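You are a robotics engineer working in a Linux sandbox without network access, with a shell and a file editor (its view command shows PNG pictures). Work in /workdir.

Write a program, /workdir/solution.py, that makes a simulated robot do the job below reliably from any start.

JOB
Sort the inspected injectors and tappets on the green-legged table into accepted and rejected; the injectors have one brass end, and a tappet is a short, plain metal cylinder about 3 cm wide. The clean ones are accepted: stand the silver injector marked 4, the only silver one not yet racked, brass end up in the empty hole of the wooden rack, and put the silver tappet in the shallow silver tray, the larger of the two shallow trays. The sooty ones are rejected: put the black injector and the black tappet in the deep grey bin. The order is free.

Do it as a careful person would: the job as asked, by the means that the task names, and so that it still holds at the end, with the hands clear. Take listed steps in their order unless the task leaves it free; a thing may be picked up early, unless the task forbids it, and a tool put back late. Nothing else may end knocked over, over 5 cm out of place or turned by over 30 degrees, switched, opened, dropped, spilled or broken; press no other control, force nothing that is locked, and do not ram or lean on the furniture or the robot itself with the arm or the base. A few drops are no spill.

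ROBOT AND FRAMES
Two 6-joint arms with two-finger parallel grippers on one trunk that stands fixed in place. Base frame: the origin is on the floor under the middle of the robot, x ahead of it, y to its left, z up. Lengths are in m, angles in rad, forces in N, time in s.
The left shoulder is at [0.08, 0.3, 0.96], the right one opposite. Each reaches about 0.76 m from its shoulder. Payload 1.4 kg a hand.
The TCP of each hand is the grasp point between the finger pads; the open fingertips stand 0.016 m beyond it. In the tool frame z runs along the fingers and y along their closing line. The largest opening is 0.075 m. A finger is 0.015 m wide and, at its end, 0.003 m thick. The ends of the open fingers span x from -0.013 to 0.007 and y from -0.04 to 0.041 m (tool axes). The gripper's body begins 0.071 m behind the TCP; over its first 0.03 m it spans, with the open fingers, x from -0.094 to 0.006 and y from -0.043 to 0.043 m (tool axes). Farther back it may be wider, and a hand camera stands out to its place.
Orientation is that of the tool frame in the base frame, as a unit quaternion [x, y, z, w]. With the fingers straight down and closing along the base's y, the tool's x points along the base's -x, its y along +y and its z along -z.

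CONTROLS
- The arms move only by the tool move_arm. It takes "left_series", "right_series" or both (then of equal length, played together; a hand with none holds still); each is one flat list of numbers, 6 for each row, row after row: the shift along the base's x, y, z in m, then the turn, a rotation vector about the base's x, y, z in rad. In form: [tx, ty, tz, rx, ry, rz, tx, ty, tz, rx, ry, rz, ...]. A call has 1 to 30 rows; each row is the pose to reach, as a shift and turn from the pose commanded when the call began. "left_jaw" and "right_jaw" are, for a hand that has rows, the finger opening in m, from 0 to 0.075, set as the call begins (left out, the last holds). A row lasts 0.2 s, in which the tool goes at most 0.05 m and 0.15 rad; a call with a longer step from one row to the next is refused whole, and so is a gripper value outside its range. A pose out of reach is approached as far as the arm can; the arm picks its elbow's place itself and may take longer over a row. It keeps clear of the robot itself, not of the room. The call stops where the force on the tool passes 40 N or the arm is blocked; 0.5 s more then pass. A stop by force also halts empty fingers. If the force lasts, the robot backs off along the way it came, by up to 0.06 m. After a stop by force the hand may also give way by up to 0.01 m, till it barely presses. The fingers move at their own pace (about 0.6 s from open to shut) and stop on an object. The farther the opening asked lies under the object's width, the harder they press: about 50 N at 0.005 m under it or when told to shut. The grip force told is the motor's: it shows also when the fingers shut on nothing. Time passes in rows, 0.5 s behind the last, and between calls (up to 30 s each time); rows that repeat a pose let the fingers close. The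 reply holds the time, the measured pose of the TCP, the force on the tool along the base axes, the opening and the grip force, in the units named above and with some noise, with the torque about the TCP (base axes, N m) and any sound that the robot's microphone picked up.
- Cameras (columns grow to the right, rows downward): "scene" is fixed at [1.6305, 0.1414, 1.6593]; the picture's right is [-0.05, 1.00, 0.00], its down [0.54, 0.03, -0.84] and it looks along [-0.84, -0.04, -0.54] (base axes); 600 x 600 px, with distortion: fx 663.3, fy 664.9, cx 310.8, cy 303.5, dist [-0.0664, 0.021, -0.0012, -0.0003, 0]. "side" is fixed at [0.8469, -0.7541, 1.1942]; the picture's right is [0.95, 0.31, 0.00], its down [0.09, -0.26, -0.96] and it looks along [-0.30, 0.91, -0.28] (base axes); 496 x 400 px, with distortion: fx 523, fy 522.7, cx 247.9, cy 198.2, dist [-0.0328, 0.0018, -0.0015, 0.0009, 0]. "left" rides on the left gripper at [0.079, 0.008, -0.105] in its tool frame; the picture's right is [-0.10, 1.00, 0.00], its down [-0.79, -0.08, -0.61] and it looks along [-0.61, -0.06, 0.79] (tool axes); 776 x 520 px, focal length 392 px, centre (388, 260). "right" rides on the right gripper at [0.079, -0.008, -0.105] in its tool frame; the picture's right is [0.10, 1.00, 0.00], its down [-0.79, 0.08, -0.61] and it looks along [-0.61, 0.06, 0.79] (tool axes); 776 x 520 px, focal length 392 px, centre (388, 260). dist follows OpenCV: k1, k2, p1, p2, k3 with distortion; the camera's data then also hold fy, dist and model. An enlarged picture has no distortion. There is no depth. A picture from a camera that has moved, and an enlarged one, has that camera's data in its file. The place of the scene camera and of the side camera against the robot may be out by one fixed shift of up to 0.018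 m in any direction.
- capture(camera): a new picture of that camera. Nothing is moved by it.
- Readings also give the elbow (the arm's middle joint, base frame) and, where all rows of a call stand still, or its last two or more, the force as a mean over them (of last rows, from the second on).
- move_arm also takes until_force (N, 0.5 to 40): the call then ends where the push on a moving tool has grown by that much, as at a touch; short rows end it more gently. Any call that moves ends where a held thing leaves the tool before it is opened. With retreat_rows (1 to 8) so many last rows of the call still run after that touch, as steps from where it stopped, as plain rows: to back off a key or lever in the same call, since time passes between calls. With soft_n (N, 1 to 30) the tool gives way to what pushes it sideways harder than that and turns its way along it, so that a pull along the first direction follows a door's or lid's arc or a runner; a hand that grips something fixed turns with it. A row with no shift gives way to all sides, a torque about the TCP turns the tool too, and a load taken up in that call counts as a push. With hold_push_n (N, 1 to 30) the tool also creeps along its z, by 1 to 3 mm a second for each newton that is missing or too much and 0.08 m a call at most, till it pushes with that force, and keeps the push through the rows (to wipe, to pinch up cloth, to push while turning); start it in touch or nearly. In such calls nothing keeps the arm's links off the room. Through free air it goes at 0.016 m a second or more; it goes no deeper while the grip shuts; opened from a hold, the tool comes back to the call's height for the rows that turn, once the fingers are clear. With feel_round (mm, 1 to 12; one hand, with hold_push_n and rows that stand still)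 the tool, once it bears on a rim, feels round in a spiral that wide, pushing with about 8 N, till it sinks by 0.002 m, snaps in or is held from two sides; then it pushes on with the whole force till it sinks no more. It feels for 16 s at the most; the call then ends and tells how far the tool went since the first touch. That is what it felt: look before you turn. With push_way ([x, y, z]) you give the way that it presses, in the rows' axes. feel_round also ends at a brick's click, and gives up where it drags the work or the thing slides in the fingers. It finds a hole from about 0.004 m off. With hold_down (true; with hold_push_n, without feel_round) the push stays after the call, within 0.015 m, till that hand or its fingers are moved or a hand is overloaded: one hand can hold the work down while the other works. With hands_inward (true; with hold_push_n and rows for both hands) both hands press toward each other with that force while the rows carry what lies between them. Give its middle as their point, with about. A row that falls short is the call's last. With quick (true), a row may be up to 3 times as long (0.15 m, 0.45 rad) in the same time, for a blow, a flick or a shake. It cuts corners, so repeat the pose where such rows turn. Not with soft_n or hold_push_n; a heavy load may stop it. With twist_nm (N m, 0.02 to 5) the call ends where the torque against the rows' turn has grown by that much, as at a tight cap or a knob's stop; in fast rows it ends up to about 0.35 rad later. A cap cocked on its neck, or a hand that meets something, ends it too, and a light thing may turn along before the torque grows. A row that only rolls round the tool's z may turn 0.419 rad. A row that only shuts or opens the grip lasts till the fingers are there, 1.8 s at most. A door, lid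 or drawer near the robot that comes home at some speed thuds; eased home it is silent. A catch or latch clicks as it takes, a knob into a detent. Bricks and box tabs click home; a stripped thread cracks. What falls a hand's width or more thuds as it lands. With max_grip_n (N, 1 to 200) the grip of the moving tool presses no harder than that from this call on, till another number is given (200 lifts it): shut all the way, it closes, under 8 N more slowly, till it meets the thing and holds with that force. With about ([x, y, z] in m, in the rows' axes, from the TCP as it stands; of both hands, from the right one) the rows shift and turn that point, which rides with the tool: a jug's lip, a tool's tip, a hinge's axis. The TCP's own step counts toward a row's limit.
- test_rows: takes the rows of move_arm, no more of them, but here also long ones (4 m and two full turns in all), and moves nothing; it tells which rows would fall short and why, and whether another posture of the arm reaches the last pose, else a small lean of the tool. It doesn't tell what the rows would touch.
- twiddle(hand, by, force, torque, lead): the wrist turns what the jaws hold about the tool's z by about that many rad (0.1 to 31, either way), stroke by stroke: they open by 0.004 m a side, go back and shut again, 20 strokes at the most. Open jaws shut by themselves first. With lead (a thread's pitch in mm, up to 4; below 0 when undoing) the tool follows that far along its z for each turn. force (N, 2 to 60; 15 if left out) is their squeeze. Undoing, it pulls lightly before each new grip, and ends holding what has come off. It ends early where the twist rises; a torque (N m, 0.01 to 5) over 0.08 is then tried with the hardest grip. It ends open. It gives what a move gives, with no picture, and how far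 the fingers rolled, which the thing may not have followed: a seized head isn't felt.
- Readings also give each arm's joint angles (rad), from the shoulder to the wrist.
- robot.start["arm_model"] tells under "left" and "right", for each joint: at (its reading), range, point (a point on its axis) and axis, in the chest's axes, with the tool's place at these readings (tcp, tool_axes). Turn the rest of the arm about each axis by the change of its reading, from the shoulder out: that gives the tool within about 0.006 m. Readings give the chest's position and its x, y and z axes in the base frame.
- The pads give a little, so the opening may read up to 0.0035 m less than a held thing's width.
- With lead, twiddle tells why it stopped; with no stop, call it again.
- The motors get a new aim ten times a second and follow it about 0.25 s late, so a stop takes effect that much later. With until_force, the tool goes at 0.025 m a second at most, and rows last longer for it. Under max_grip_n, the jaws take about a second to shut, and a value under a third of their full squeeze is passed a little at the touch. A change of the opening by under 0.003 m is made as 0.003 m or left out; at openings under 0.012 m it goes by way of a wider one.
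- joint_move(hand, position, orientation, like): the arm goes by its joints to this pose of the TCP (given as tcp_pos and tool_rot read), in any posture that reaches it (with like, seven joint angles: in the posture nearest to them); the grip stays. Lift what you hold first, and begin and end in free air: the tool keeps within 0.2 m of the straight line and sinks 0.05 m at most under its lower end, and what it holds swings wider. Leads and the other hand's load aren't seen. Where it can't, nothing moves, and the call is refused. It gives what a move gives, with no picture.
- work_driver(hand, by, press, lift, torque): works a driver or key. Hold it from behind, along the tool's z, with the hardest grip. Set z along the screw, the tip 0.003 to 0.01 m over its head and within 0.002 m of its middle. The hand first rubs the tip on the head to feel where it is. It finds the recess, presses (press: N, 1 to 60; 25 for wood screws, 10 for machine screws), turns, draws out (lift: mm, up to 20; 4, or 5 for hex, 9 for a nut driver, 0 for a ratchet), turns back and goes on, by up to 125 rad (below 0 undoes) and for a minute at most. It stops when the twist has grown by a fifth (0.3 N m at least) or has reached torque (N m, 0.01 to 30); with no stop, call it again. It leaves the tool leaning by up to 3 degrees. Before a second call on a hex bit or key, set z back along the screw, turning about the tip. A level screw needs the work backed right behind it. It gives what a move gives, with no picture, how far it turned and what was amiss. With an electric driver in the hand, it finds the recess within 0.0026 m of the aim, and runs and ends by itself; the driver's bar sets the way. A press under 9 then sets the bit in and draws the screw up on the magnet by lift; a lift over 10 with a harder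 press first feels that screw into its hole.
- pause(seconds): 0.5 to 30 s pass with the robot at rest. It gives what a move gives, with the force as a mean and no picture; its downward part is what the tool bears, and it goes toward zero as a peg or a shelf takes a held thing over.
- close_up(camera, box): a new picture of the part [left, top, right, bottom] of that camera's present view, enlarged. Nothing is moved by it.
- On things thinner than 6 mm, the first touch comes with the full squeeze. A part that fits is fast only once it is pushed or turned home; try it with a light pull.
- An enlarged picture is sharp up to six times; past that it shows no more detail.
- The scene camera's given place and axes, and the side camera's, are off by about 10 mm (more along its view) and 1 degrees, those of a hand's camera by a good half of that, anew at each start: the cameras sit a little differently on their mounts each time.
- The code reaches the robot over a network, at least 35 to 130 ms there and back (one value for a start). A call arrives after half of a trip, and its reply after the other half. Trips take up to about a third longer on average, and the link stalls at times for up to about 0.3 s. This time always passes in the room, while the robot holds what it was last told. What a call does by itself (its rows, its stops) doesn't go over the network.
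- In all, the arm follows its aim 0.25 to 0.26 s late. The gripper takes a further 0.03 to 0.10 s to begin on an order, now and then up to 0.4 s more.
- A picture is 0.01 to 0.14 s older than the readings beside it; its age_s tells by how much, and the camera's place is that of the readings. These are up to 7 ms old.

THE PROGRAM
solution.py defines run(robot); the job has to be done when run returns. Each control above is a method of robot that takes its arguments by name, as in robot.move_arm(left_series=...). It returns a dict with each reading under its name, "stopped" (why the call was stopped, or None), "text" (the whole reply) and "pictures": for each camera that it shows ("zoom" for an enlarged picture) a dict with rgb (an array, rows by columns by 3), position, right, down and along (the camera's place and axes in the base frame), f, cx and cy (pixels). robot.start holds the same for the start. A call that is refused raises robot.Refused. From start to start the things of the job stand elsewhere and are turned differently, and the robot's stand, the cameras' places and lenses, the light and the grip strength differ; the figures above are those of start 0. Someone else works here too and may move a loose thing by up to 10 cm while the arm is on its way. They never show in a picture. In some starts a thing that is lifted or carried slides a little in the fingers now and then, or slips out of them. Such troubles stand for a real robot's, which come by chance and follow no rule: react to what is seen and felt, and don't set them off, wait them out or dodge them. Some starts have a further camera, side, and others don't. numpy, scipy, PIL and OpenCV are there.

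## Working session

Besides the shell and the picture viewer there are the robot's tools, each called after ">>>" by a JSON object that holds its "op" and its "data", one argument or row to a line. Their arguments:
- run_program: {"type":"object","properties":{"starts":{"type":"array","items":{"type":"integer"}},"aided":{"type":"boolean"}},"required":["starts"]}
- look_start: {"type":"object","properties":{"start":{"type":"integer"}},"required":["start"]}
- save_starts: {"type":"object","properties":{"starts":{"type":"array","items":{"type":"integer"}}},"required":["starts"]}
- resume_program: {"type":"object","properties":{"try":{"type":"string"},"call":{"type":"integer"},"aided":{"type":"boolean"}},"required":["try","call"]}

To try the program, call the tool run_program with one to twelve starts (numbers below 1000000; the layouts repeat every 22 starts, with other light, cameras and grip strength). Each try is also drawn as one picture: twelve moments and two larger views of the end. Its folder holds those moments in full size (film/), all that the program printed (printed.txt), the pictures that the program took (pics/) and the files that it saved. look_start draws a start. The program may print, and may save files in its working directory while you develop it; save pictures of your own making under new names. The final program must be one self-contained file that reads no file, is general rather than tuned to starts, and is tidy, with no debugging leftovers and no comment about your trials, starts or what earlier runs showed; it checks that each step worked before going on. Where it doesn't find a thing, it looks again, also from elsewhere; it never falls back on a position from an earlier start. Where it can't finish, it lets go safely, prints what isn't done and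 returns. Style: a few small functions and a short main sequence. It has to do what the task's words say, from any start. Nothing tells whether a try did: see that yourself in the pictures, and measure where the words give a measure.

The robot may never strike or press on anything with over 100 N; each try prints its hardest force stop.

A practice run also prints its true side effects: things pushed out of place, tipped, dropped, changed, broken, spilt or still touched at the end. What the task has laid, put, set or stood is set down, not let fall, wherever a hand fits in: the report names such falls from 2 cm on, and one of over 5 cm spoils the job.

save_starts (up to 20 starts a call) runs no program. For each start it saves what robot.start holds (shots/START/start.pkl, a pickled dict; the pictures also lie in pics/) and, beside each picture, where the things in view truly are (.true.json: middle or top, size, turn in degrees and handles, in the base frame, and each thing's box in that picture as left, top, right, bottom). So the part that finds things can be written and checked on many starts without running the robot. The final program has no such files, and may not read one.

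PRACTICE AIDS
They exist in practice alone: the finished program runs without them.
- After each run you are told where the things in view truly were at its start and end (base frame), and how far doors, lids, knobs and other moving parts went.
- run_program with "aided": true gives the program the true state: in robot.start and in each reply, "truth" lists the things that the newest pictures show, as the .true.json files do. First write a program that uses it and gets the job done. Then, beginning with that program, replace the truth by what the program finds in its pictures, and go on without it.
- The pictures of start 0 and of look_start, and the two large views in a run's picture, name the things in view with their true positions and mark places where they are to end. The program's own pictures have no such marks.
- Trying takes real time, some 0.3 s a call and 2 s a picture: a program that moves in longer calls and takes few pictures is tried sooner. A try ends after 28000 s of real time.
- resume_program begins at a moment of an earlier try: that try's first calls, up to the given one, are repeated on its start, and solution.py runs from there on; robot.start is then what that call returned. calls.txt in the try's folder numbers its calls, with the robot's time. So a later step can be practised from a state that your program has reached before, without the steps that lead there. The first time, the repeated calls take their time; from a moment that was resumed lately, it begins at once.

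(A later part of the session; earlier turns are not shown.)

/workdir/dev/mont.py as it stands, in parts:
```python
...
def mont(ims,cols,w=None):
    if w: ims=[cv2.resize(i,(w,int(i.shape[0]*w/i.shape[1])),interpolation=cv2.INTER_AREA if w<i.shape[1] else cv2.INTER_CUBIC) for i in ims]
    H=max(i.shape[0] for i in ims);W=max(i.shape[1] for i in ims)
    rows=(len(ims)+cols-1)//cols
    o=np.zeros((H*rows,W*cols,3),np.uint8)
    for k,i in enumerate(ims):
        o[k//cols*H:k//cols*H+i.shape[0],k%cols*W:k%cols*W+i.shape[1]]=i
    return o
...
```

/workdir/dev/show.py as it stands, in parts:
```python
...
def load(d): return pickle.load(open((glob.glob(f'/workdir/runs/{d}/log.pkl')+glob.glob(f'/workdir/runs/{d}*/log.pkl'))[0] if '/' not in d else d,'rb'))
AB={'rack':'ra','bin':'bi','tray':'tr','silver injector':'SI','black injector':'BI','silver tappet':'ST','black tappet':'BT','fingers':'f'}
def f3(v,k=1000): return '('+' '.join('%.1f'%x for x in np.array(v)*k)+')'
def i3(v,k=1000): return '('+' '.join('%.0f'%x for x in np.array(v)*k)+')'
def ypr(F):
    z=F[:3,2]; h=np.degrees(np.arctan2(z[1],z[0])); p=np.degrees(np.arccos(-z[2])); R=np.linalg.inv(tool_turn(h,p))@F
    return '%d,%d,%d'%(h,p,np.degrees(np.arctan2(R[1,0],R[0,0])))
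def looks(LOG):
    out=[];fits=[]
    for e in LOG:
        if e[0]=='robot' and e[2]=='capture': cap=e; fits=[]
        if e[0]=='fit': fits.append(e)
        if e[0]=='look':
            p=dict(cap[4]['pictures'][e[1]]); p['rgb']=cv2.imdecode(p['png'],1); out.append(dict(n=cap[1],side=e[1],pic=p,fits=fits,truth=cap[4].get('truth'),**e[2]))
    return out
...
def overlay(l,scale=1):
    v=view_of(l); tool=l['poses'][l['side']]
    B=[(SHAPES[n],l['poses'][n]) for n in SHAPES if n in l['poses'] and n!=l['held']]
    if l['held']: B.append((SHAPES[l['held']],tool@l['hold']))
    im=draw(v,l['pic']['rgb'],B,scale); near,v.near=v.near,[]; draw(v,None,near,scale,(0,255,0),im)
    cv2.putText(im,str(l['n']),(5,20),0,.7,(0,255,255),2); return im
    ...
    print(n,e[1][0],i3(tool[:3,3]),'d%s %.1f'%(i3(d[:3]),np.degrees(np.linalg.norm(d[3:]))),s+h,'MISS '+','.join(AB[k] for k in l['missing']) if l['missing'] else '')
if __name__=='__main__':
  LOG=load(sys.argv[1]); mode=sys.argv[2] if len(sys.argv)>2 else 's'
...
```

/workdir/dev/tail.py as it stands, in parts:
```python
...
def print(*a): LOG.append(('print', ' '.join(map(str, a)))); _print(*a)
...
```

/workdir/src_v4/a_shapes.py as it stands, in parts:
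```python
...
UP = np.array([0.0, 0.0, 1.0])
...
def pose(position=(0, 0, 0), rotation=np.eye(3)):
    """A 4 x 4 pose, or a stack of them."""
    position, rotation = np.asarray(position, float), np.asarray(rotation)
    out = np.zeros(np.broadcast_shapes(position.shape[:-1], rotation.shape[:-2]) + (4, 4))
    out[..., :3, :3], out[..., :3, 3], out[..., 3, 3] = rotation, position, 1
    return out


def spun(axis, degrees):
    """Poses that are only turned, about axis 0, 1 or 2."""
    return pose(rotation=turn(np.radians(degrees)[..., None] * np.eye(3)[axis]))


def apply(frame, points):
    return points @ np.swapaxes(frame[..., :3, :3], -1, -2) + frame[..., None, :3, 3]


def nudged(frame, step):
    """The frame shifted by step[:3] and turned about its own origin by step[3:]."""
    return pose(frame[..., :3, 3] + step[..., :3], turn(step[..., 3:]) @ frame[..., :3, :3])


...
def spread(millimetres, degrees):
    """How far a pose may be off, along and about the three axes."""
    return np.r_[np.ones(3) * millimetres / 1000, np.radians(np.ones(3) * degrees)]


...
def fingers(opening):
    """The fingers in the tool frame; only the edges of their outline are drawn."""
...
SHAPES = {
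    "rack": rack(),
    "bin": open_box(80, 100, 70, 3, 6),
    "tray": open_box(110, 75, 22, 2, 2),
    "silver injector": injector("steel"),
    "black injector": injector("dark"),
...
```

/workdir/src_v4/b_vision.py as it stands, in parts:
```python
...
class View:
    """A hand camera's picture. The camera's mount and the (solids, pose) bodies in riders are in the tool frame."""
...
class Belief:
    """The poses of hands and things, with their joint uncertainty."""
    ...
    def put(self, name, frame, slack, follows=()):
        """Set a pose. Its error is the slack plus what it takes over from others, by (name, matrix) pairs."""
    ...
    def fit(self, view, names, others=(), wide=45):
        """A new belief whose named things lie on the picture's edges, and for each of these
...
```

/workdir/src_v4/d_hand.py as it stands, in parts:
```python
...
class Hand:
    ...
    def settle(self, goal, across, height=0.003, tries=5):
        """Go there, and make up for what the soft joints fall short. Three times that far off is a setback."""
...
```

View /workdir/out/m.png

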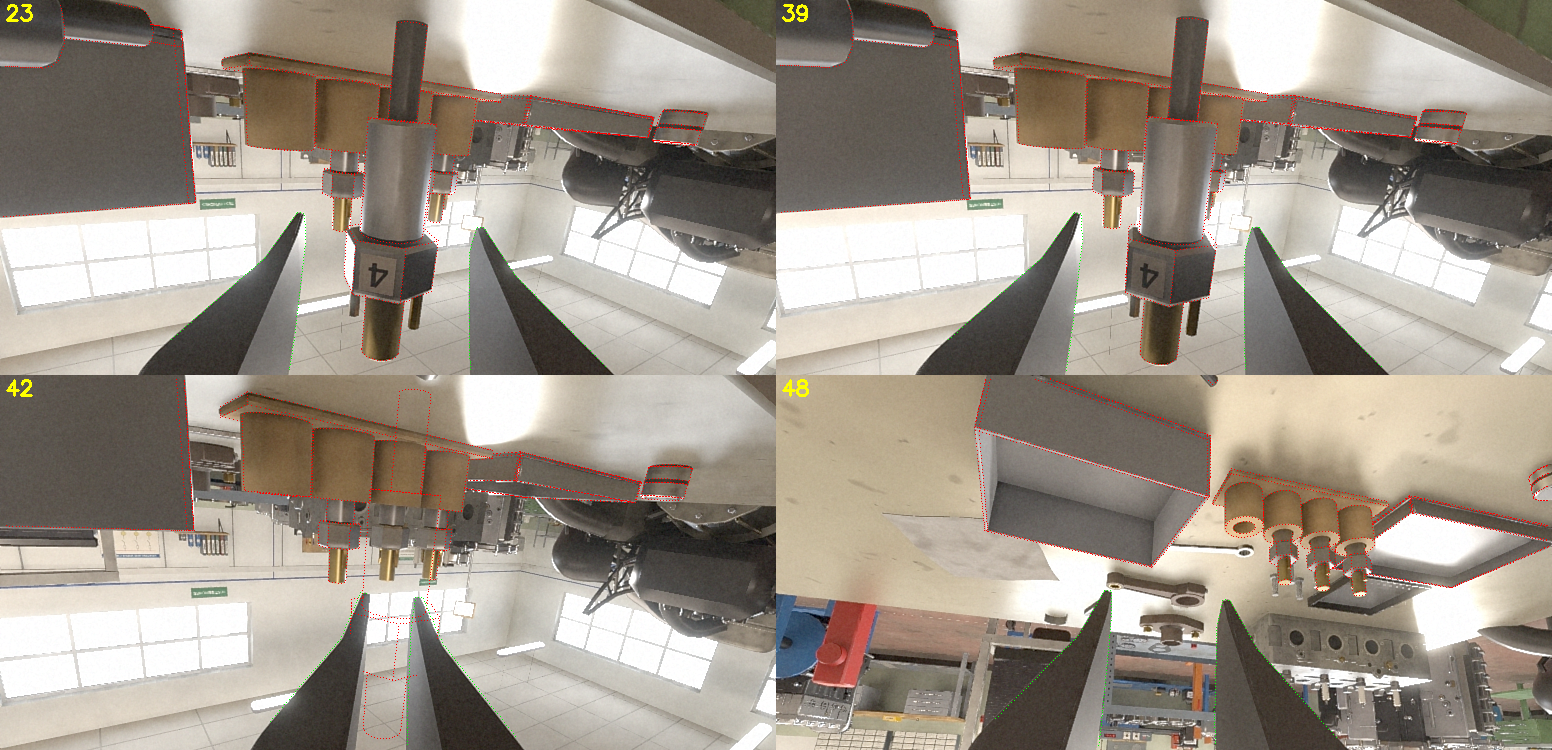

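```bash
cd /workdir/dev; cat > u4.py <<'E'
"slips: where, and where the part was found again"
from show import *
for d in sorted(glob.glob('/workdir/runs/0*_start*/log.pkl')):
    tag=d.split('/')[3]
    if int(tag[:3])<int(sys.argv[1]) or tag[:3] in('009','011'): continue
    LOG=load(d); name=None; held=False; last=None; out=[]; P=None; pend=None
    for e in LOG:
        if e[0]=='call' and e[1]=='pick': name=e[2][2]
        if e[0]=='look':
            P=e[2]
            if pend and pend[0] in P['poses'] and pend[0] not in P['missing']:
                F=P['poses'][pend[0]]; out[-1]+=' -> moved %s up%.1f'%(i3(F[:2,3]-pend[1][:2]),F[2,2]); pend=None
        if e[0]=='robot' and e[2]=='move_arm':
            s='left' if 'left_series' in e[3] else 'right'; r=e[4]; jaw=e[3].get(s+'_jaw'); w=r[s+'_gripper_width']; p=np.array(r[s+'_tcp_pos'])
            if jaw==0 and .02<w<.035: held=True; t0=r['time']; p0=p; w0=w; q0=P['poses'][s][:3,3]; rows=0
            elif jaw: held=False
            elif held:
                rows+=len(e[3][s+'_series'])//6
                if w<w0-.005:
                    held=False; out.append('%s t+%.1f moved%s w%.1f F%.0f %s'%(AB[name],r['time']-t0,i3(p-p0),w*1000,r[s+'_finger_force'],r.get('heard',''))); pend=(name,q0+p-p0)
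    for o in out: print(tag,o)
E
python u4.py 7
```

```text
007_start0 BT t+4.5 moved(1 -0 118) w0.0 F26 thud -> moved (45 146) up1.0
008_start0 SI t+1.5 moved(1 1 34) w11.1 F50  -> moved (-13 -3) up1.0
008_start0 BT t+4.1 moved(-1 -1 95) w0.0 F39  -> moved (-23 35) up1.0
008_start0 BT t+6.3 moved(40 61 112) w0.0 F28  -> moved (-92 51) up1.0
008_start4 BI t+2.2 moved(1 -0 31) w0.0 F39  -> moved (-16 3) up0.1
012_start20 SI t+2.5 moved(-2 -1 27) w0.0 F38 thud, thud, thud
013_start108 BI t+4.9 moved(1 -2 107) w0.0 F39  -> moved (15 -55) up0.1
014_start112 BT t+4.6 moved(-0 0 94) w0.0 F45  -> moved (-0 11) up1.0
014_start113 SI t+1.4 moved(-2 -1 31) w11.5 F53  -> moved (-6 -2) up1.0
014_start113 SI t+1.3 moved(-3 -2 22) w17.3 F0  -> moved (1 1) up1.0
014_start113 BI t+6.2 moved(-2 -1 74) w0.0 F37  -> moved (-24 -3) up0.1
014_start114 SI t+5.8 moved(5 3 102) w0.0 F41  -> moved (-68 64) up0.1
014_start130 BT t+4.4 moved(-1 -0 88) w0.0 F36  -> moved (1 9) up-0.0
```

```bash
cd /workdir/dev; cat drop.py; python - <<'E'
from show import *
for s in range(10,16):
    LOG=load('011_start%d'%s); L=looks(LOG); k=[i for i,l in enumerate(L) if l['held']=='silver injector'][0]; p=L[k]['poses'][L[k]['side']][:3,3]
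    f=[l for l in L[k+1:] if 'silver injector' in l['poses'] and 'silver injector' not in l['missing'] and l['held']!='silver injector']
    print(s,i3(p),ypr(L[k]['poses'][L[k]['side']]),'rack',i3(L[k]['poses']['rack'][:2,3]), (i3(f[0]['poses']['silver injector'][:3,3]),i3(f[0]['poses']['silver injector'][:3,2],100)) if f else None)
E
python show.py 014_start114 v 99 182 | grep -v plan_place | cut -c1-135
```

```text
_pick = pick; _dropped = []
def pick(world, hand, name, grip):
    _pick(world, hand, name, grip)
    if name == "silver injector" and not _dropped:
        _dropped.append(1); rng = np.random.default_rng(int(abs(hand.reading[:3, 3]).sum() * 1e5))
        hand.go(nudged(hand.frame, np.r_[0, 0, 0.02, rng.normal(size=2) * 0.1, 0]))
        hand.grip(0.07); world.lose(hand); hand.grip(0.07)
        raise Setback("TEST: dropped")
10 (589 -73 944) 16,70,0 rack (696 52) ('(590 -69 919)', '(-0 -0 100)')
11 (509 25 946) -32,68,0 rack (690 107) ('(803 315 864)', '(-16 -98 8)')
12 (583 -57 943) 8,63,0 rack (678 52) ('(636 -23 864)', '(66 74 8)')
13 (539 -74 944) 25,69,0 rack (691 1) ('(592 -87 864)', '(86 -50 8)')
14 (571 -34 944) 29,65,0 rack (681 51) ('(489 -90 864)', '(-79 -60 8)')
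15 (535 -64 937) 25,57,0 rack (682 7) ('(792 221 864)', '(-8 -99 8)')
99    go (460 160 1110) -8,35,0 err (0.4 0.8 -1.7) F (2 -0 1) w40.2
99 == pick ['right', 'silver injector']
100   jaw 0.048 -> 0.0475 0.1 
102    go (501 -16 989) 5,24,-125 err (1.2 1.8 -1.4) F (-4 -4 -2) w47.5
103 r (502 -10 991) d(0 4 3) 0.9 ra49/575 tr49/465 SI49/178 ST53/128 
104    go (514 -18 926) -8,16,-139 err (-2.6 -2.4 -0.7) F (-10 -9 -4) w47.5
105 r (511 -19 925) d(-1 1 -0) 0.2 ra51/196 tr62/64 SI62/225 
106    go (524 -19 895) -9,16,-139 err (0.1 -1.4 -2.2) F (-2 -1 1) w47.5
107 r (524 -20 892) d(-0 0 -1) 0.0 ra56/102 SI55/277 
108    go (530 -20 873) -9,16,-139 err (-2.4 1.4 2.8) F (4 5 6) w47.8
109    go (530 -20 873) -9,16,-139 err (-2.4 0.8 3.6) F (4 5 3) w47.8
110    go (530 -20 873) -9,16,-139 err (-2.1 1.0 2.8) F (-7 -3 3) w47.8
111    go (530 -20 873) -9,16,-139 err (-2.0 0.7 2.7) F (-2 2 5) w47.8
112    go (530 -20 873) -9,16,-139 err (-1.7 0.6 2.9) F (2 6 8) w47.8
113 r (528 -19 876) d(-1 0 -0) 0.0 ra61/56 SI59/310 
114    go (530 -20 873) -9,16,-139 err (-2.6 1.0 2.1) F (1 5 8) w47.8
115    go (530 -20 873) -9,16,-139 err (-2.4 0.7 1.9) F (-6 0 7) w47.8
116    go (530 -20 873) -9,16,-139 err (-2.1 0.7 1.6) F (-8 0 10) w47.8
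117    go (530 -20 873) -9,16,-139 err (-2.2 0.5 1.7) F (-3 6 11) w47.8
118    go (530 -20 873) -9,16,-139 err (-1.8 0.8 1.5) F (-14 -3 9) w48.1
119   jaw 0.0 -> 0.0294 54.0 
120    go (546 -20 904) -4,19,-133 err (1.4 -7.6 -28.8) F (-4 -3 -2) w29.4
121    go (546 -20 904) -4,19,-133 err (0.4 -3.0 -9.3) F (10 7 -3) w29.4
122 r (548 -25 895) d(2 -2 -1) 0.6 ra56/328 bi59/85 hold(-3.4 0.3 11.6) a-109.2 m15,30,59/273 
122 == put ['right']
123    go (548 -25 1015) 8,31,-118 err (-0.2 0.9 -9.8) F (3 2 -2) w29.4
124    go (548 -25 1015) 8,31,-118 err (0.3 0.3 1.2) F (8 6 -0) w29.4
126    go (680 -6 1015) 0,74,0 err (1.1 2.6 -3.3) F (8 6 -0) w29.4
127    go (680 -6 1015) 0,74,0 err (1.5 0.3 -14.6) F (8 5 -1) w29.4
128    go (680 -6 1015) 0,74,0 err (-1.1 -1.5 -7.3) F (-7 -4 -4) w29.4
129 r (677 -2 1005) d(-2 5 -2) 0.5 ra36/322 bi66/178 hold(-3.4 0.3 11.6) a-109.2 m42,42,44/292 
130    go (679 -6 984) 0,70,-1 err (-0.8 0.5 6.2) F (-3 -2 -1) w29.4
131    go (679 -6 984) 0,70,-1 err (-1.3 -0.6 -6.1) F (-3 -3 -1) w29.4
132    go (679 -6 984) 0,70,-1 err (1.2 0.5 5.1) F (-13 -7 -4) w29.4
133    go (679 -6 984) 0,70,-1 err (1.3 0.6 6.3) F (7 5 1) w29.4
134    go (679 -6 984) 0,70,-1 err (-1.1 0.3 -6.9) F (6 4 -1) w29.4
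135 r (679 -8 975) d(1 -2 -2) 0.5 ra45/723 bi59/408 hold(-3.4 0.3 11.6) a-109.2 m48,50,54/292 
136    go (679 -6 959) 0,70,-1 err (-1.4 -0.9 0.6) F (1 0 1) w29.4
137    go (679 -6 959) 0,70,-1 err (-0.4 -0.6 -9.0) F (-13 -8 -3) w29.4
138    go (679 -6 959) 0,70,-1 err (0.5 0.2 -2.0) F (3 2 -4) w29.4
139 r (681 -9 956) d(1 -3 -1) 0.3 ra54/838 bi64/370 hold(-3.4 0.3 11.6) a-109.2 m50,50,49/260 
140    go (679 -6 953) 0,70,0 err (0.6 -0.2 4.6) F (-0 -2 -3) w29.4
141    go (679 -6 953) 0,70,0 err (-0.5 0.9 0.7) F (-8 -5 -2) w29.4
142    go (679 -6 953) 0,70,0 err (0.7 -0.6 0.0) F (-8 -5 -2) w29.4
143 r (679 -5 954) d(-0 2 2) 0.2 ra54/842 bi48/315 hold(-3.4 0.3 11.6) a-109.1 m50,50,48/253 
144    go (679 -7 951) 0,70,-1 err (0.3 0.2 1.4) F (4 2 -0) w29.4
145    go (679 -7 934) 0,70,-1 err (2.5 2.4 11.1) F (-3 -2 2) w29.4
146    go (679 -7 934) 0,70,-1 err (3.7 0.8 10.8) F (-5 -3 0) w29.4
148    go (683 1 926) -3,80,3 err (0.8 0.9 13.8) F (-4 -4 9) w26.5
149    go (683 1 926) -3,80,3 err (3.3 2.1 12.8) F (-8 -6 11) w26.5
150    go (683 1 926) -3,80,3 err (5.0 3.5 12.2) F (-4 -4 11) w26.5
151    go (683 1 926) -3,80,3 err (3.6 2.0 11.6) F (4 0 9) w26.5
151 PRINT the right arm does not get to its place
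151 == put ['right']
152    go (686 3 1030) -3,83,5 err (-31.4 -0.3 -103.7) F (-0 -2 -3) w26.5
153    go (686 3 1030) -3,83,5 err (-10.5 3.6 -34.5) F (-5 -3 -2) w26.5
154    go (686 3 1030) -3,83,5 err (-1.4 2.9 -0.8) F (-4 -1 -4) w26.5
155    go (678 -6 1030) -2,77,2 err (2.2 2.2 6.1) F (9 6 -1) w26.5
156    go (678 -6 1006) -2,74,1 err (-1.8 -4.5 1.0) F (1 0 0) w26.5
157 r (677 -9 1008) d(0 1 1) 0.3 ra16/259 bi61/142 hold(-3.4 0.3 11.6) a-109.2 m36,38,39/273 MISS ra
157 PRINT the rack is not where it was
157 == put ['right']
158    go (677 -9 1030) -2,75,2 err (-0.7 -1.2 -5.7) F (0 1 -4) w26.5
159    go (460 -160 1110) 8,35,0 err (1.6 1.6 16.1) F (2 2 -0) w26.5
160    go (460 -160 1110) 8,35,0 err (-2.3 -1.3 2.1) F (6 2 4) w26.5
161 r (456 -163 1115) d(-2 -1 3) 0.8 ra10/449 bi57/452 tr67/311 BI8/28 ST63/106 BT41/12 hold(-1.5 0.5 6.9) a-101.5 m36,44,51/273 
162    go (658 1 1005) -6,77,0 err (-0.4 -2.1 -10.3) F (2 -1 0) w26.5
163    go (658 1 1005) -6,77,0 err (0.5 0.5 1.4) F (1 0 -2) w26.5
164 r (659 3 1002) d(0 1 -5) 0.6 ra47/324 bi53/154 hold(1.6 0.4 8.6) a-104.3 m21,42,46/299 
165    go (658 1 987) -6,74,0 err (-0.2 1.4 -2.6) F (-2 -1 0) w26.5
166 r (656 4 985) d(-1 2 1) 0.2 ra52/504 bi62/360 hold(1.6 0.4 8.6) a-104.3 m42,44,45/306 
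167    go (658 1 962) -6,74,0 err (-1.3 0.4 -4.7) F (-8 -5 -0) w26.5
168    go (658 1 962) -6,74,0 err (1.4 -0.3 0.8) F (-0 0 -2) w26.5
169 r (659 0 962) d(-0 -0 -0) 0.3 ra50/804 bi56/281 hold(1.6 0.4 8.6) a-104.3 m42,45,47/276 
170    go (657 0 956) -6,74,0 err (-0.9 0.1 -0.3) F (3 1 0) w26.5
171 r (657 -1 956) d(0 -2 0) 0.1 ra49/808 bi42/305 hold(1.6 0.4 8.6) a-104.3 m43,45,43/262 
172    go (657 1 954) -7,74,0 err (0.7 -1.7 2.1) F (-6 -6 -1) w26.5
173    go (657 1 954) -7,74,0 err (0.1 2.0 0.7) F (0 -0 2) w26.5
174    go (657 1 954) -7,74,0 err (0.9 -0.9 0.0) F (-2 -2 -2) w26.5
175    go (657 1 954) -7,74,0 err (-0.9 0.9 -1.3) F (-4 -2 -2) w26.5
176    go (657 1 954) -7,74,0 err (0.4 -1.1 -0.1) F (4 4 -2) w26.5
177    go (657 1 937) -7,74,0 err (-0.2 -0.5 -0.5) F (0 0 0) w26.5
178    go (657 1 929) -7,74,0 err (-0.9 -0.0 -0.2) F (-1 -0 1) w26.5
179   jaw 0.04 -> 0.0405 0.1 
180    go (659 2 984) -6,75,0 err (2.3 1.4 10.1) F (0 0 -3) w40.5
181    go (661 4 1015) -6,76,1 err (0.9 -0.2 7.0) F (1 -1 -1) w40.5
182    go (624 -35 1015) 32,51,-42 err (0.6 -0.2 0.6) F (-6 -4 -2) w40.5
```

```bash
cd /workdir/dev; python - <<'E'
from show import *
LOG=load('014_start114'); L={l['n']:l for l in looks(LOG)}
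ims=[overlay(L[n],2)[:, 400:1200] for n in (122,143,157,171)]
cv2.imwrite('/workdir/out/m.png',mont(ims,2,800))
for e in LOG:
    if e[0]=='robot' and e[1] in (146,147,152): print(e[1],e[4]['text'][:700] if e[1]==147 else '',e[4]['right_tcp_pos'],e[4]['right_force'],e[4].get('heard'))
E
```

```text
146  [0.6862, -0.0172, 0.9406] [-5.3, -2.8, 0.4] None
147 time: 325.5
left_tcp_pos: [0.4658, 0.1469, 1.1152]
left_tool_rot: [0.06, 0.945, -0.049, 0.318]
left_force: [0.7, 1.6, -2.0]
left_mean force: [0.05, 0.86, -1.55]
left_moment: [0.0, -0.03, -0.05]
left_gripper_width: 0.0402
left_finger_force: 0.1
left_joint angles: [0.377, 0.312, 0.0, 0.997, 1.182, 1.669, 0.215]
left_elbow: [0.1541, 0.2629, 1.2111]
right_tcp_pos: [0.687, -0.0104, 0.9364]
right_tool_rot: [0.056, 0.763, -0.011, 0.643]
right_force: [2.5, 0.6, 6.7]
right_mean force: [-0.21, -1.39, 5.23]
right_moment: [-0.17, 0.15, -0.12]
right_gripper_width: 0.0265
right_finger_force: 54.0
right_joint angles: [0.569, 1.025, 0.0, 1.08, -0.316, 2.22, 0.188]
right_elbow: [0.2671, -0.168, 1.097]
right  [0.687, -0.0104, 0.9364] [2.5, 0.6, 6.7] None
152  [0.6589, -0.0087, 0.9226] [-0.5, -2.5, -2.6] None
```

View /workdir/out/m.png

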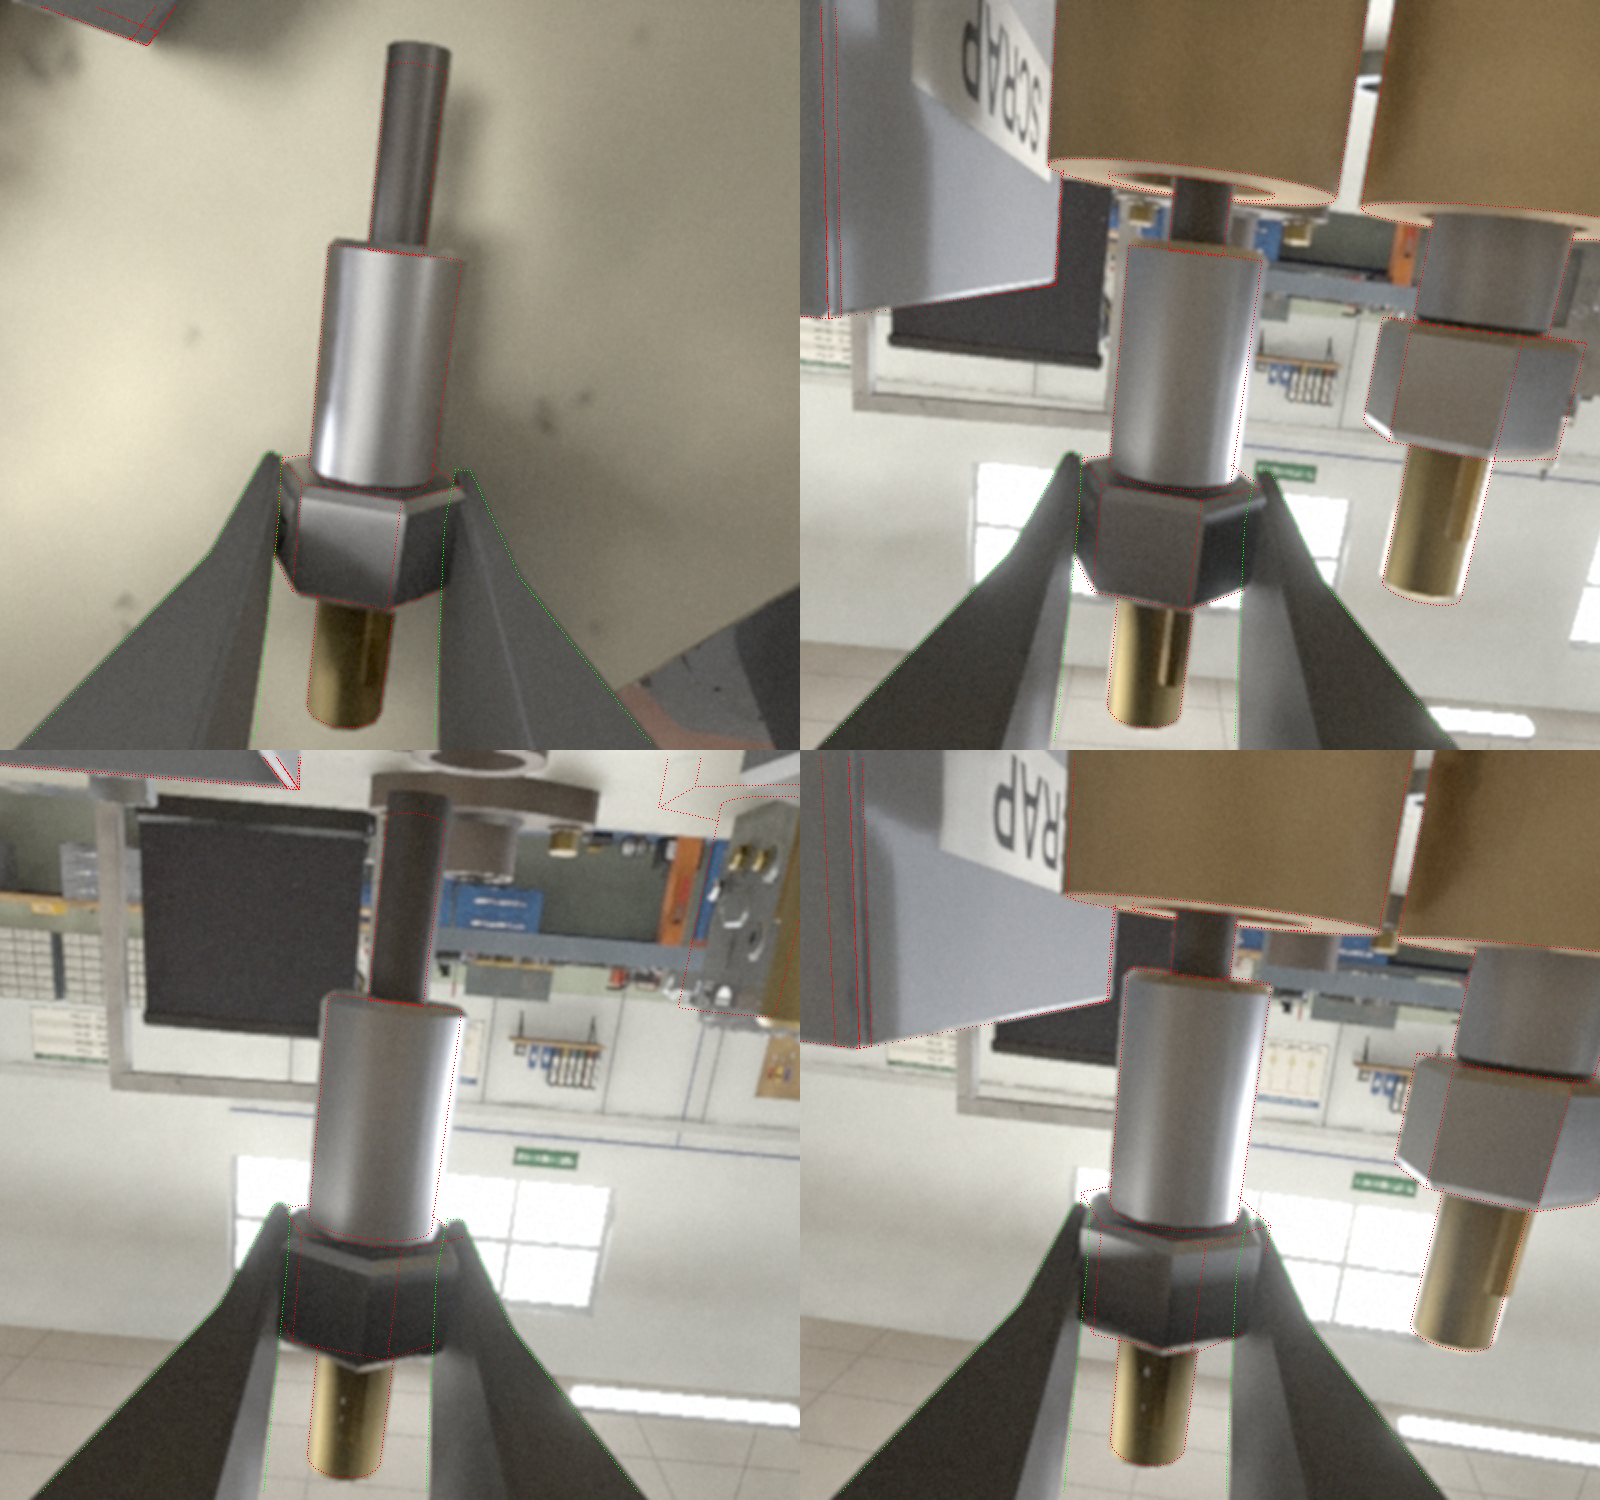

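```bash
cd /workdir/dev
for s in 115 116 121; do python show.py 014_start$s s | grep -B4 -A7 "has slid" | grep -v plan_ | cut -c1-140; done
```

```text
86 == put ['right']
89 r (742 -247 973) d(0 1 0) 0.1 bi70/510 hold(5.6 -0.3 -0.6) a-130.5 m35,37,50/162 
89 PRINT the black tappet has slid in the fingers
89 == put ['right']
91 r (735 -245 967) d(-1 2 -1) 0.5 bi70/502 hold(5.6 -0.3 -0.6) a-130.6 m60,61,61/180 
93 r (739 -247 927) d(4 2 -2) 0.8 bi70/703 hold(5.7 -0.3 -0.6) a-130.6 m63,54,55/180 
96   jaw 0.04 -> 0.04 0.1 
100 r (704 -275 963) d(-3 -3 3) 0.5 bi64/1017 BI50/173 BT68/98 
110 == put ['right']
113 r (710 -46 973) d(0 -2 -2) 0.6 ra38/54 bi62/414 SI54/203 hold(5.4 0.4 0.1) a-130.2 m41,44,54/174 
113 PRINT the black tappet has slid in the fingers
113 == put ['right']
115 r (727 -143 975) d(1 1 0) 0.4 bi68/550 hold(5.4 0.4 0.1) a-130.2 m55,56,55/194 
117 r (728 -148 936) d(1 0 -0) 0.3 bi76/708 hold(5.4 0.4 0.2) a-130.2 m55,53,54/194 
119   jaw 0.04 -> 0.0398 0.1 
123 r (658 -187 971) d(-1 -1 1) 0.5 ra62/15 bi61/992 SI57/27 BI37/117 BT50/105 
100 == put ['right']
103 r (720 -81 963) d(5 -2 -1) 0.3 bi76/522 SI64/105 hold(8.5 -1.0 -5.2) a-131.2 m42,45,56/185 
103 PRINT the black tappet has slid in the fingers
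103 == put ['right']
105 r (713 -78 968) d(-0 -0 -1) 0.1 bi73/497 SI17/198 hold(8.6 -1.0 -5.2) a-131.2 m56,57,57/218 
108 r (713 -76 925) d(0 1 -3) 0.3 bi80/374 SI43/115 hold(8.6 -1.0 -5.2) a-131.2 m57,56,57/127 
111   jaw 0.04 -> 0.0399 0.0 
115 r (677 -104 974) d(-3 -1 2) 0.9 ra42/36 bi58/1114 SI4/17 BI0/25 ST67/20 BT47/126 
```

```bash
cd /workdir/dev; python - <<'E'
from show import *
ims=[]
for s,ns in ((115,(86,89)),(121,(100,103))):
    L=looks(load('014_start%d'%s)); i=[k for k,l in enumerate(L) if l['n']==ns[1]][0]
    for l in L[i-2:i+1]:
        print(s,l['n'],f3(l['hold'][:3,3]) if l['held'] else '', f3((np.linalg.inv(l['poses']['right'])@l['poses']['black tappet'])[:3,3]) if not l['held'] else [int(f[2]['black tappet'][0]*100) for f in l['fits'][:3]])
        ims.append(overlay(l,3)[480:1080, 830:1530])
cv2.imwrite('/workdir/out/m.png',mont(ims,3,520))
E
```

```text
115 83  (3.6 -0.3 3.2)
115 86 (3.5 0.0 3.1) [58, 63, 66]
115 89 (5.6 -0.3 -0.6) [35, 37, 50]
121 96  (4.7 -1.4 2.3)
121 100 (3.1 -0.0 3.1) [52, 60, 66]
121 103 (8.5 -1.0 -5.2) [42, 45, 56]
```

View /workdir/out/m.png

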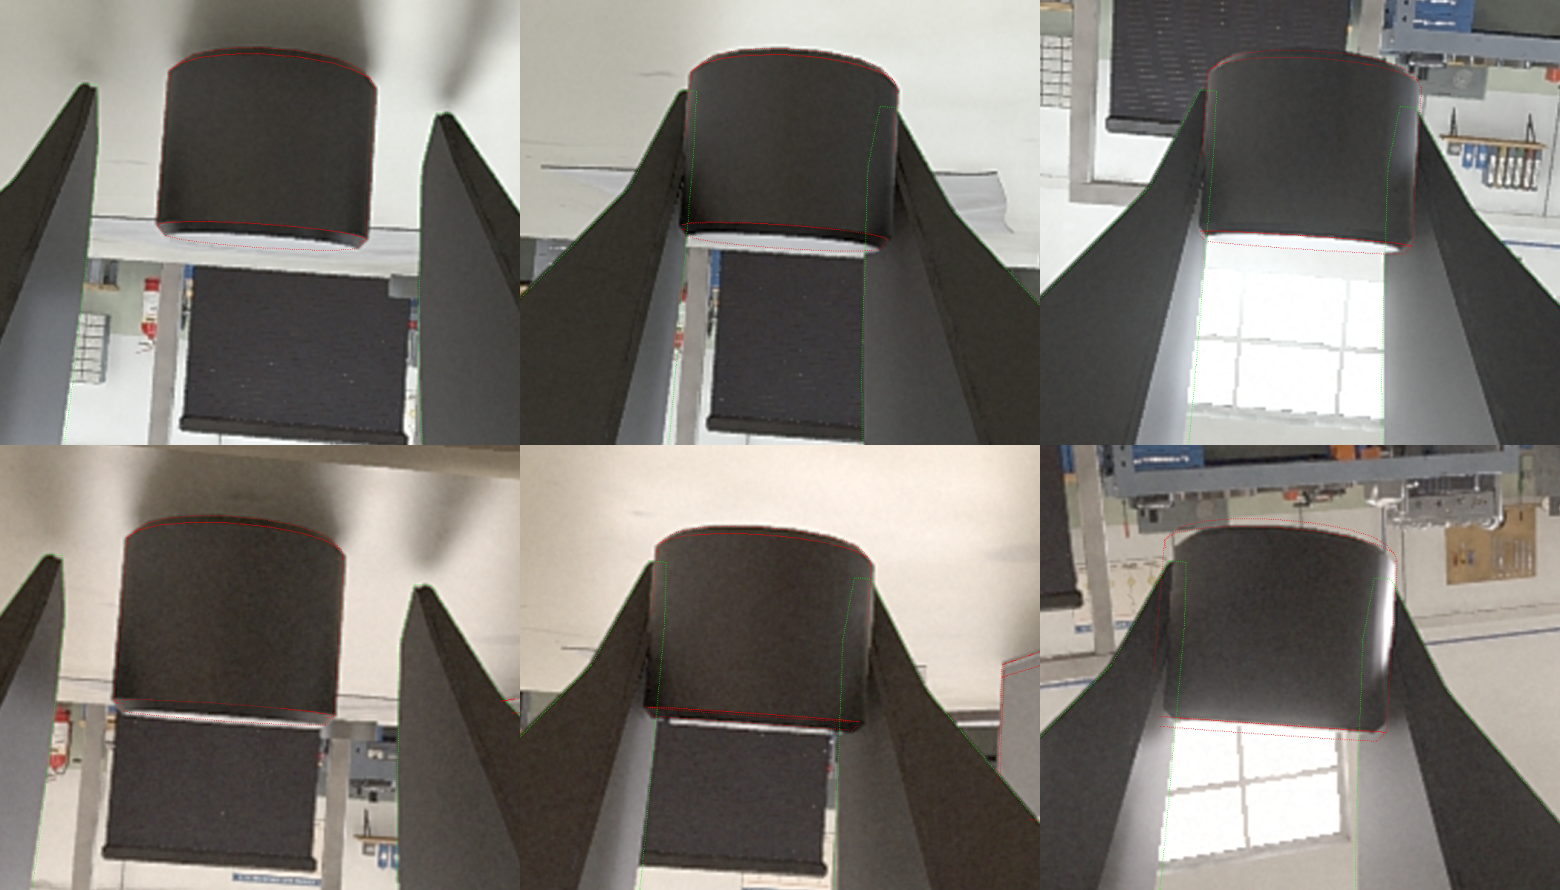

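```bash
cd /workdir/dev; cat > u5.py <<'E'
"in-hand fit of the silver injector from perturbed starts"
from show import *
from multiprocessing import Pool
def data():
    out=[]
    for d in sorted(glob.glob('/workdir/runs/01[34]_start*/log.pkl')):
        L=[l for l in looks(load(d)) if l['held']=='silver injector' and max(f[2][l['held']][0] for f in l['fits'][:3])>.3]
        if len(L)>=4: out.append((d.split('/')[3],[{k:v for k,v in l.items() if k not in('cov','fits')} for l in L[:5]]))
    return out
N='silver injector'
def fit1(v,l,hold,slack,spin,others):
    b=Belief(SHAPES); b.put(l['side'],pose(),spread(0,0)); b.put(N,hold,slack*spread((1.2,.3,1.2),(.6,2.5,.6)))
    b.cov[9:,9:]+=np.outer(hold[:3,2],hold[:3,2])*spin**2
    b,sc=b.fit(v,[N],others); return sc[N][0],b.poses[N]
def old(v,l,hold,others): return max([(s-h,p,s) for sl,h in((.1,0),(1,.06),(5,.12)) for s,p in [fit1(v,l,hold,sl,0,others)]],key=lambda o:o[0])
def spin(v,l,hold,others): return max([(s-h,p,s) for sl,sp,h in((.1,0,0),(1,.2,.02),(3,.2,.04)) for s,p in [fit1(v,l,hold,sl,sp,others)]],key=lambda o:o[0])
def multi(v,l,hold,others): return max([(s-h,p,s) for sl,a,h in((.3,0,0),(2,0,.02),(2,20,.02),(2,-20,.02),(5,0,.05)) for s,p in [fit1(v,l,hold@spun(2,a),sl,.1*(sl>1),others)]],key=lambda o:o[0])
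M=dict(old=old,spin=spin,multi=multi)
def bottom(h): return apply(h,np.array([[0,0,-.044]]))[0]
def one(x):
    tag,L=x; rng=np.random.default_rng(1); V=[]
    for l in L:
        v=View(l['side'],l['pic'],l['mount'],[(fingers(l['opening']),pose())]); T=np.linalg.inv(l['poses'][l['side']])
        V.append((v,l,[(SHAPES[n],T@l['poses'][n]) for n in SHAPES if n in l['poses'] and n!=N]))
    res={}
    starts=[L[0]['hold']]+[nudged(L[0]['hold'],spread((2,.3,2),(.5,3,.5))*rng.normal(size=6))@spun(2,rng.uniform(-25,25)) for _ in range(2)]
    for k,m in M.items():
        res[k]=[]
        for h in starts:
            for v,l,o in V[:4]: _,h,s=m(v,l,h,o)
            res[k].append((s,h))
    return tag,L[3]['hold'],res
if __name__=='__main__':
    R=Pool(2).map(one,data()); pickle.dump(R,open('/workdir/out/u5.pkl','wb'))
    for k in M:
        D=[]
        for tag,h0,res in R:
            best=max(sum(res.values(),[]),key=lambda o:o[0]); ax=best[1][:3,2]
            D+=[(np.linalg.norm(np.cross(bottom(h)-bottom(best[1]),ax))*1000,s) for s,h in res[k]]
        D=np.array(D); print(k,'off',np.percentile(D[:,0],[50,75,90,97,100]),'score',i3(np.percentile(D[:,1],[5,25,50]),100))
    print('logged',' '.join('%.1f'%(np.linalg.norm(np.cross(bottom(h0)-bottom(b[1]),b[1][:3,2]))*1000) for tag,h0,res in R for b in [max(sum(res.values(),[]),key=lambda o:o[0])]))
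E
time python u5.py
```

```text
old off [0.6 1.3 2.8 3.5 6.3] score (41 45 50)
spin off [0.3 0.9 2.5 3.4 3.7] score (50 54 58)
multi off [0.1 0.4 2.  3.5 6. ] score (52 55 59)
logged 0.8 0.8 0.6 3.1 6.3 0.0 0.3 0.0 0.1 0.4 2.7 0.3 0.3 3.9 2.2 0.6 0.6 0.4 0.1 3.8 0.6 0.8 0.2
real	2m16.630s
user	4m3.550s
sys	0m6.455s
```

```bash
cd /workdir/dev; python - <<'E'
from u5 import *
R=pickle.load(open('/workdir/out/u5.pkl','rb')); D=dict(data()); top=[];bot=[]
for tag,h0,res in R:
    b=max(sum(res.values(),[]),key=lambda o:o[0]); e=np.linalg.norm(np.cross(bottom(h0)-bottom(b[1]),b[1][:3,2]))*1000
    if e>2:
        L=D[tag]; l=L[0]; pre=None
        print(tag,'%.1f'%e,'logged',f3(h0[:3,3]),'%.1f'%np.degrees(np.arctan2(h0[0,2],h0[2,2])),'best',f3(b[1][:3,3]),'%.1f'%np.degrees(np.arctan2(b[1][0,2],b[1][2,2])),'%.2f'%b[0],[ '%.2f'%s for s,h in res['multi']])
        for row,h in ((top,h0),(bot,b[1])): row.append(overlay({**L[2],'hold':h},2)[:, 640:940])
cv2.imwrite('/workdir/out/m.png',mont(top+bot,len(top),300))
E
```

```text
013_start103 3.1 logged (1.8 -0.3 -2.7) -116.7 best (0.3 -0.3 -1.3) -118.2 0.65 ['0.62', '0.64', '0.65']
013_start104 6.3 logged (-1.2 -0.1 -0.1) -108.4 best (2.3 0.3 -5.4) -108.2 0.62 ['0.61', '0.62', '0.59']
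013_start110 2.7 logged (0.7 0.6 -1.6) -110.1 best (0.1 0.3 -0.6) -112.2 0.53 ['0.52', '0.53', '0.52']
014_start114 3.9 logged (-3.4 0.3 11.6) -109.2 best (-1.1 0.4 9.5) -107.7 0.55 ['0.55', '0.54', '0.54']
014_start115 2.2 logged (2.4 0.0 -3.5) -111.6 best (3.5 -0.1 -4.6) -110.5 0.66 ['0.64', '0.63', '0.66']
014_start120 3.8 logged (1.4 0.6 0.3) -110.1 best (2.1 0.6 0.3) -105.4 0.52 ['0.50', '0.48', '0.49']
```

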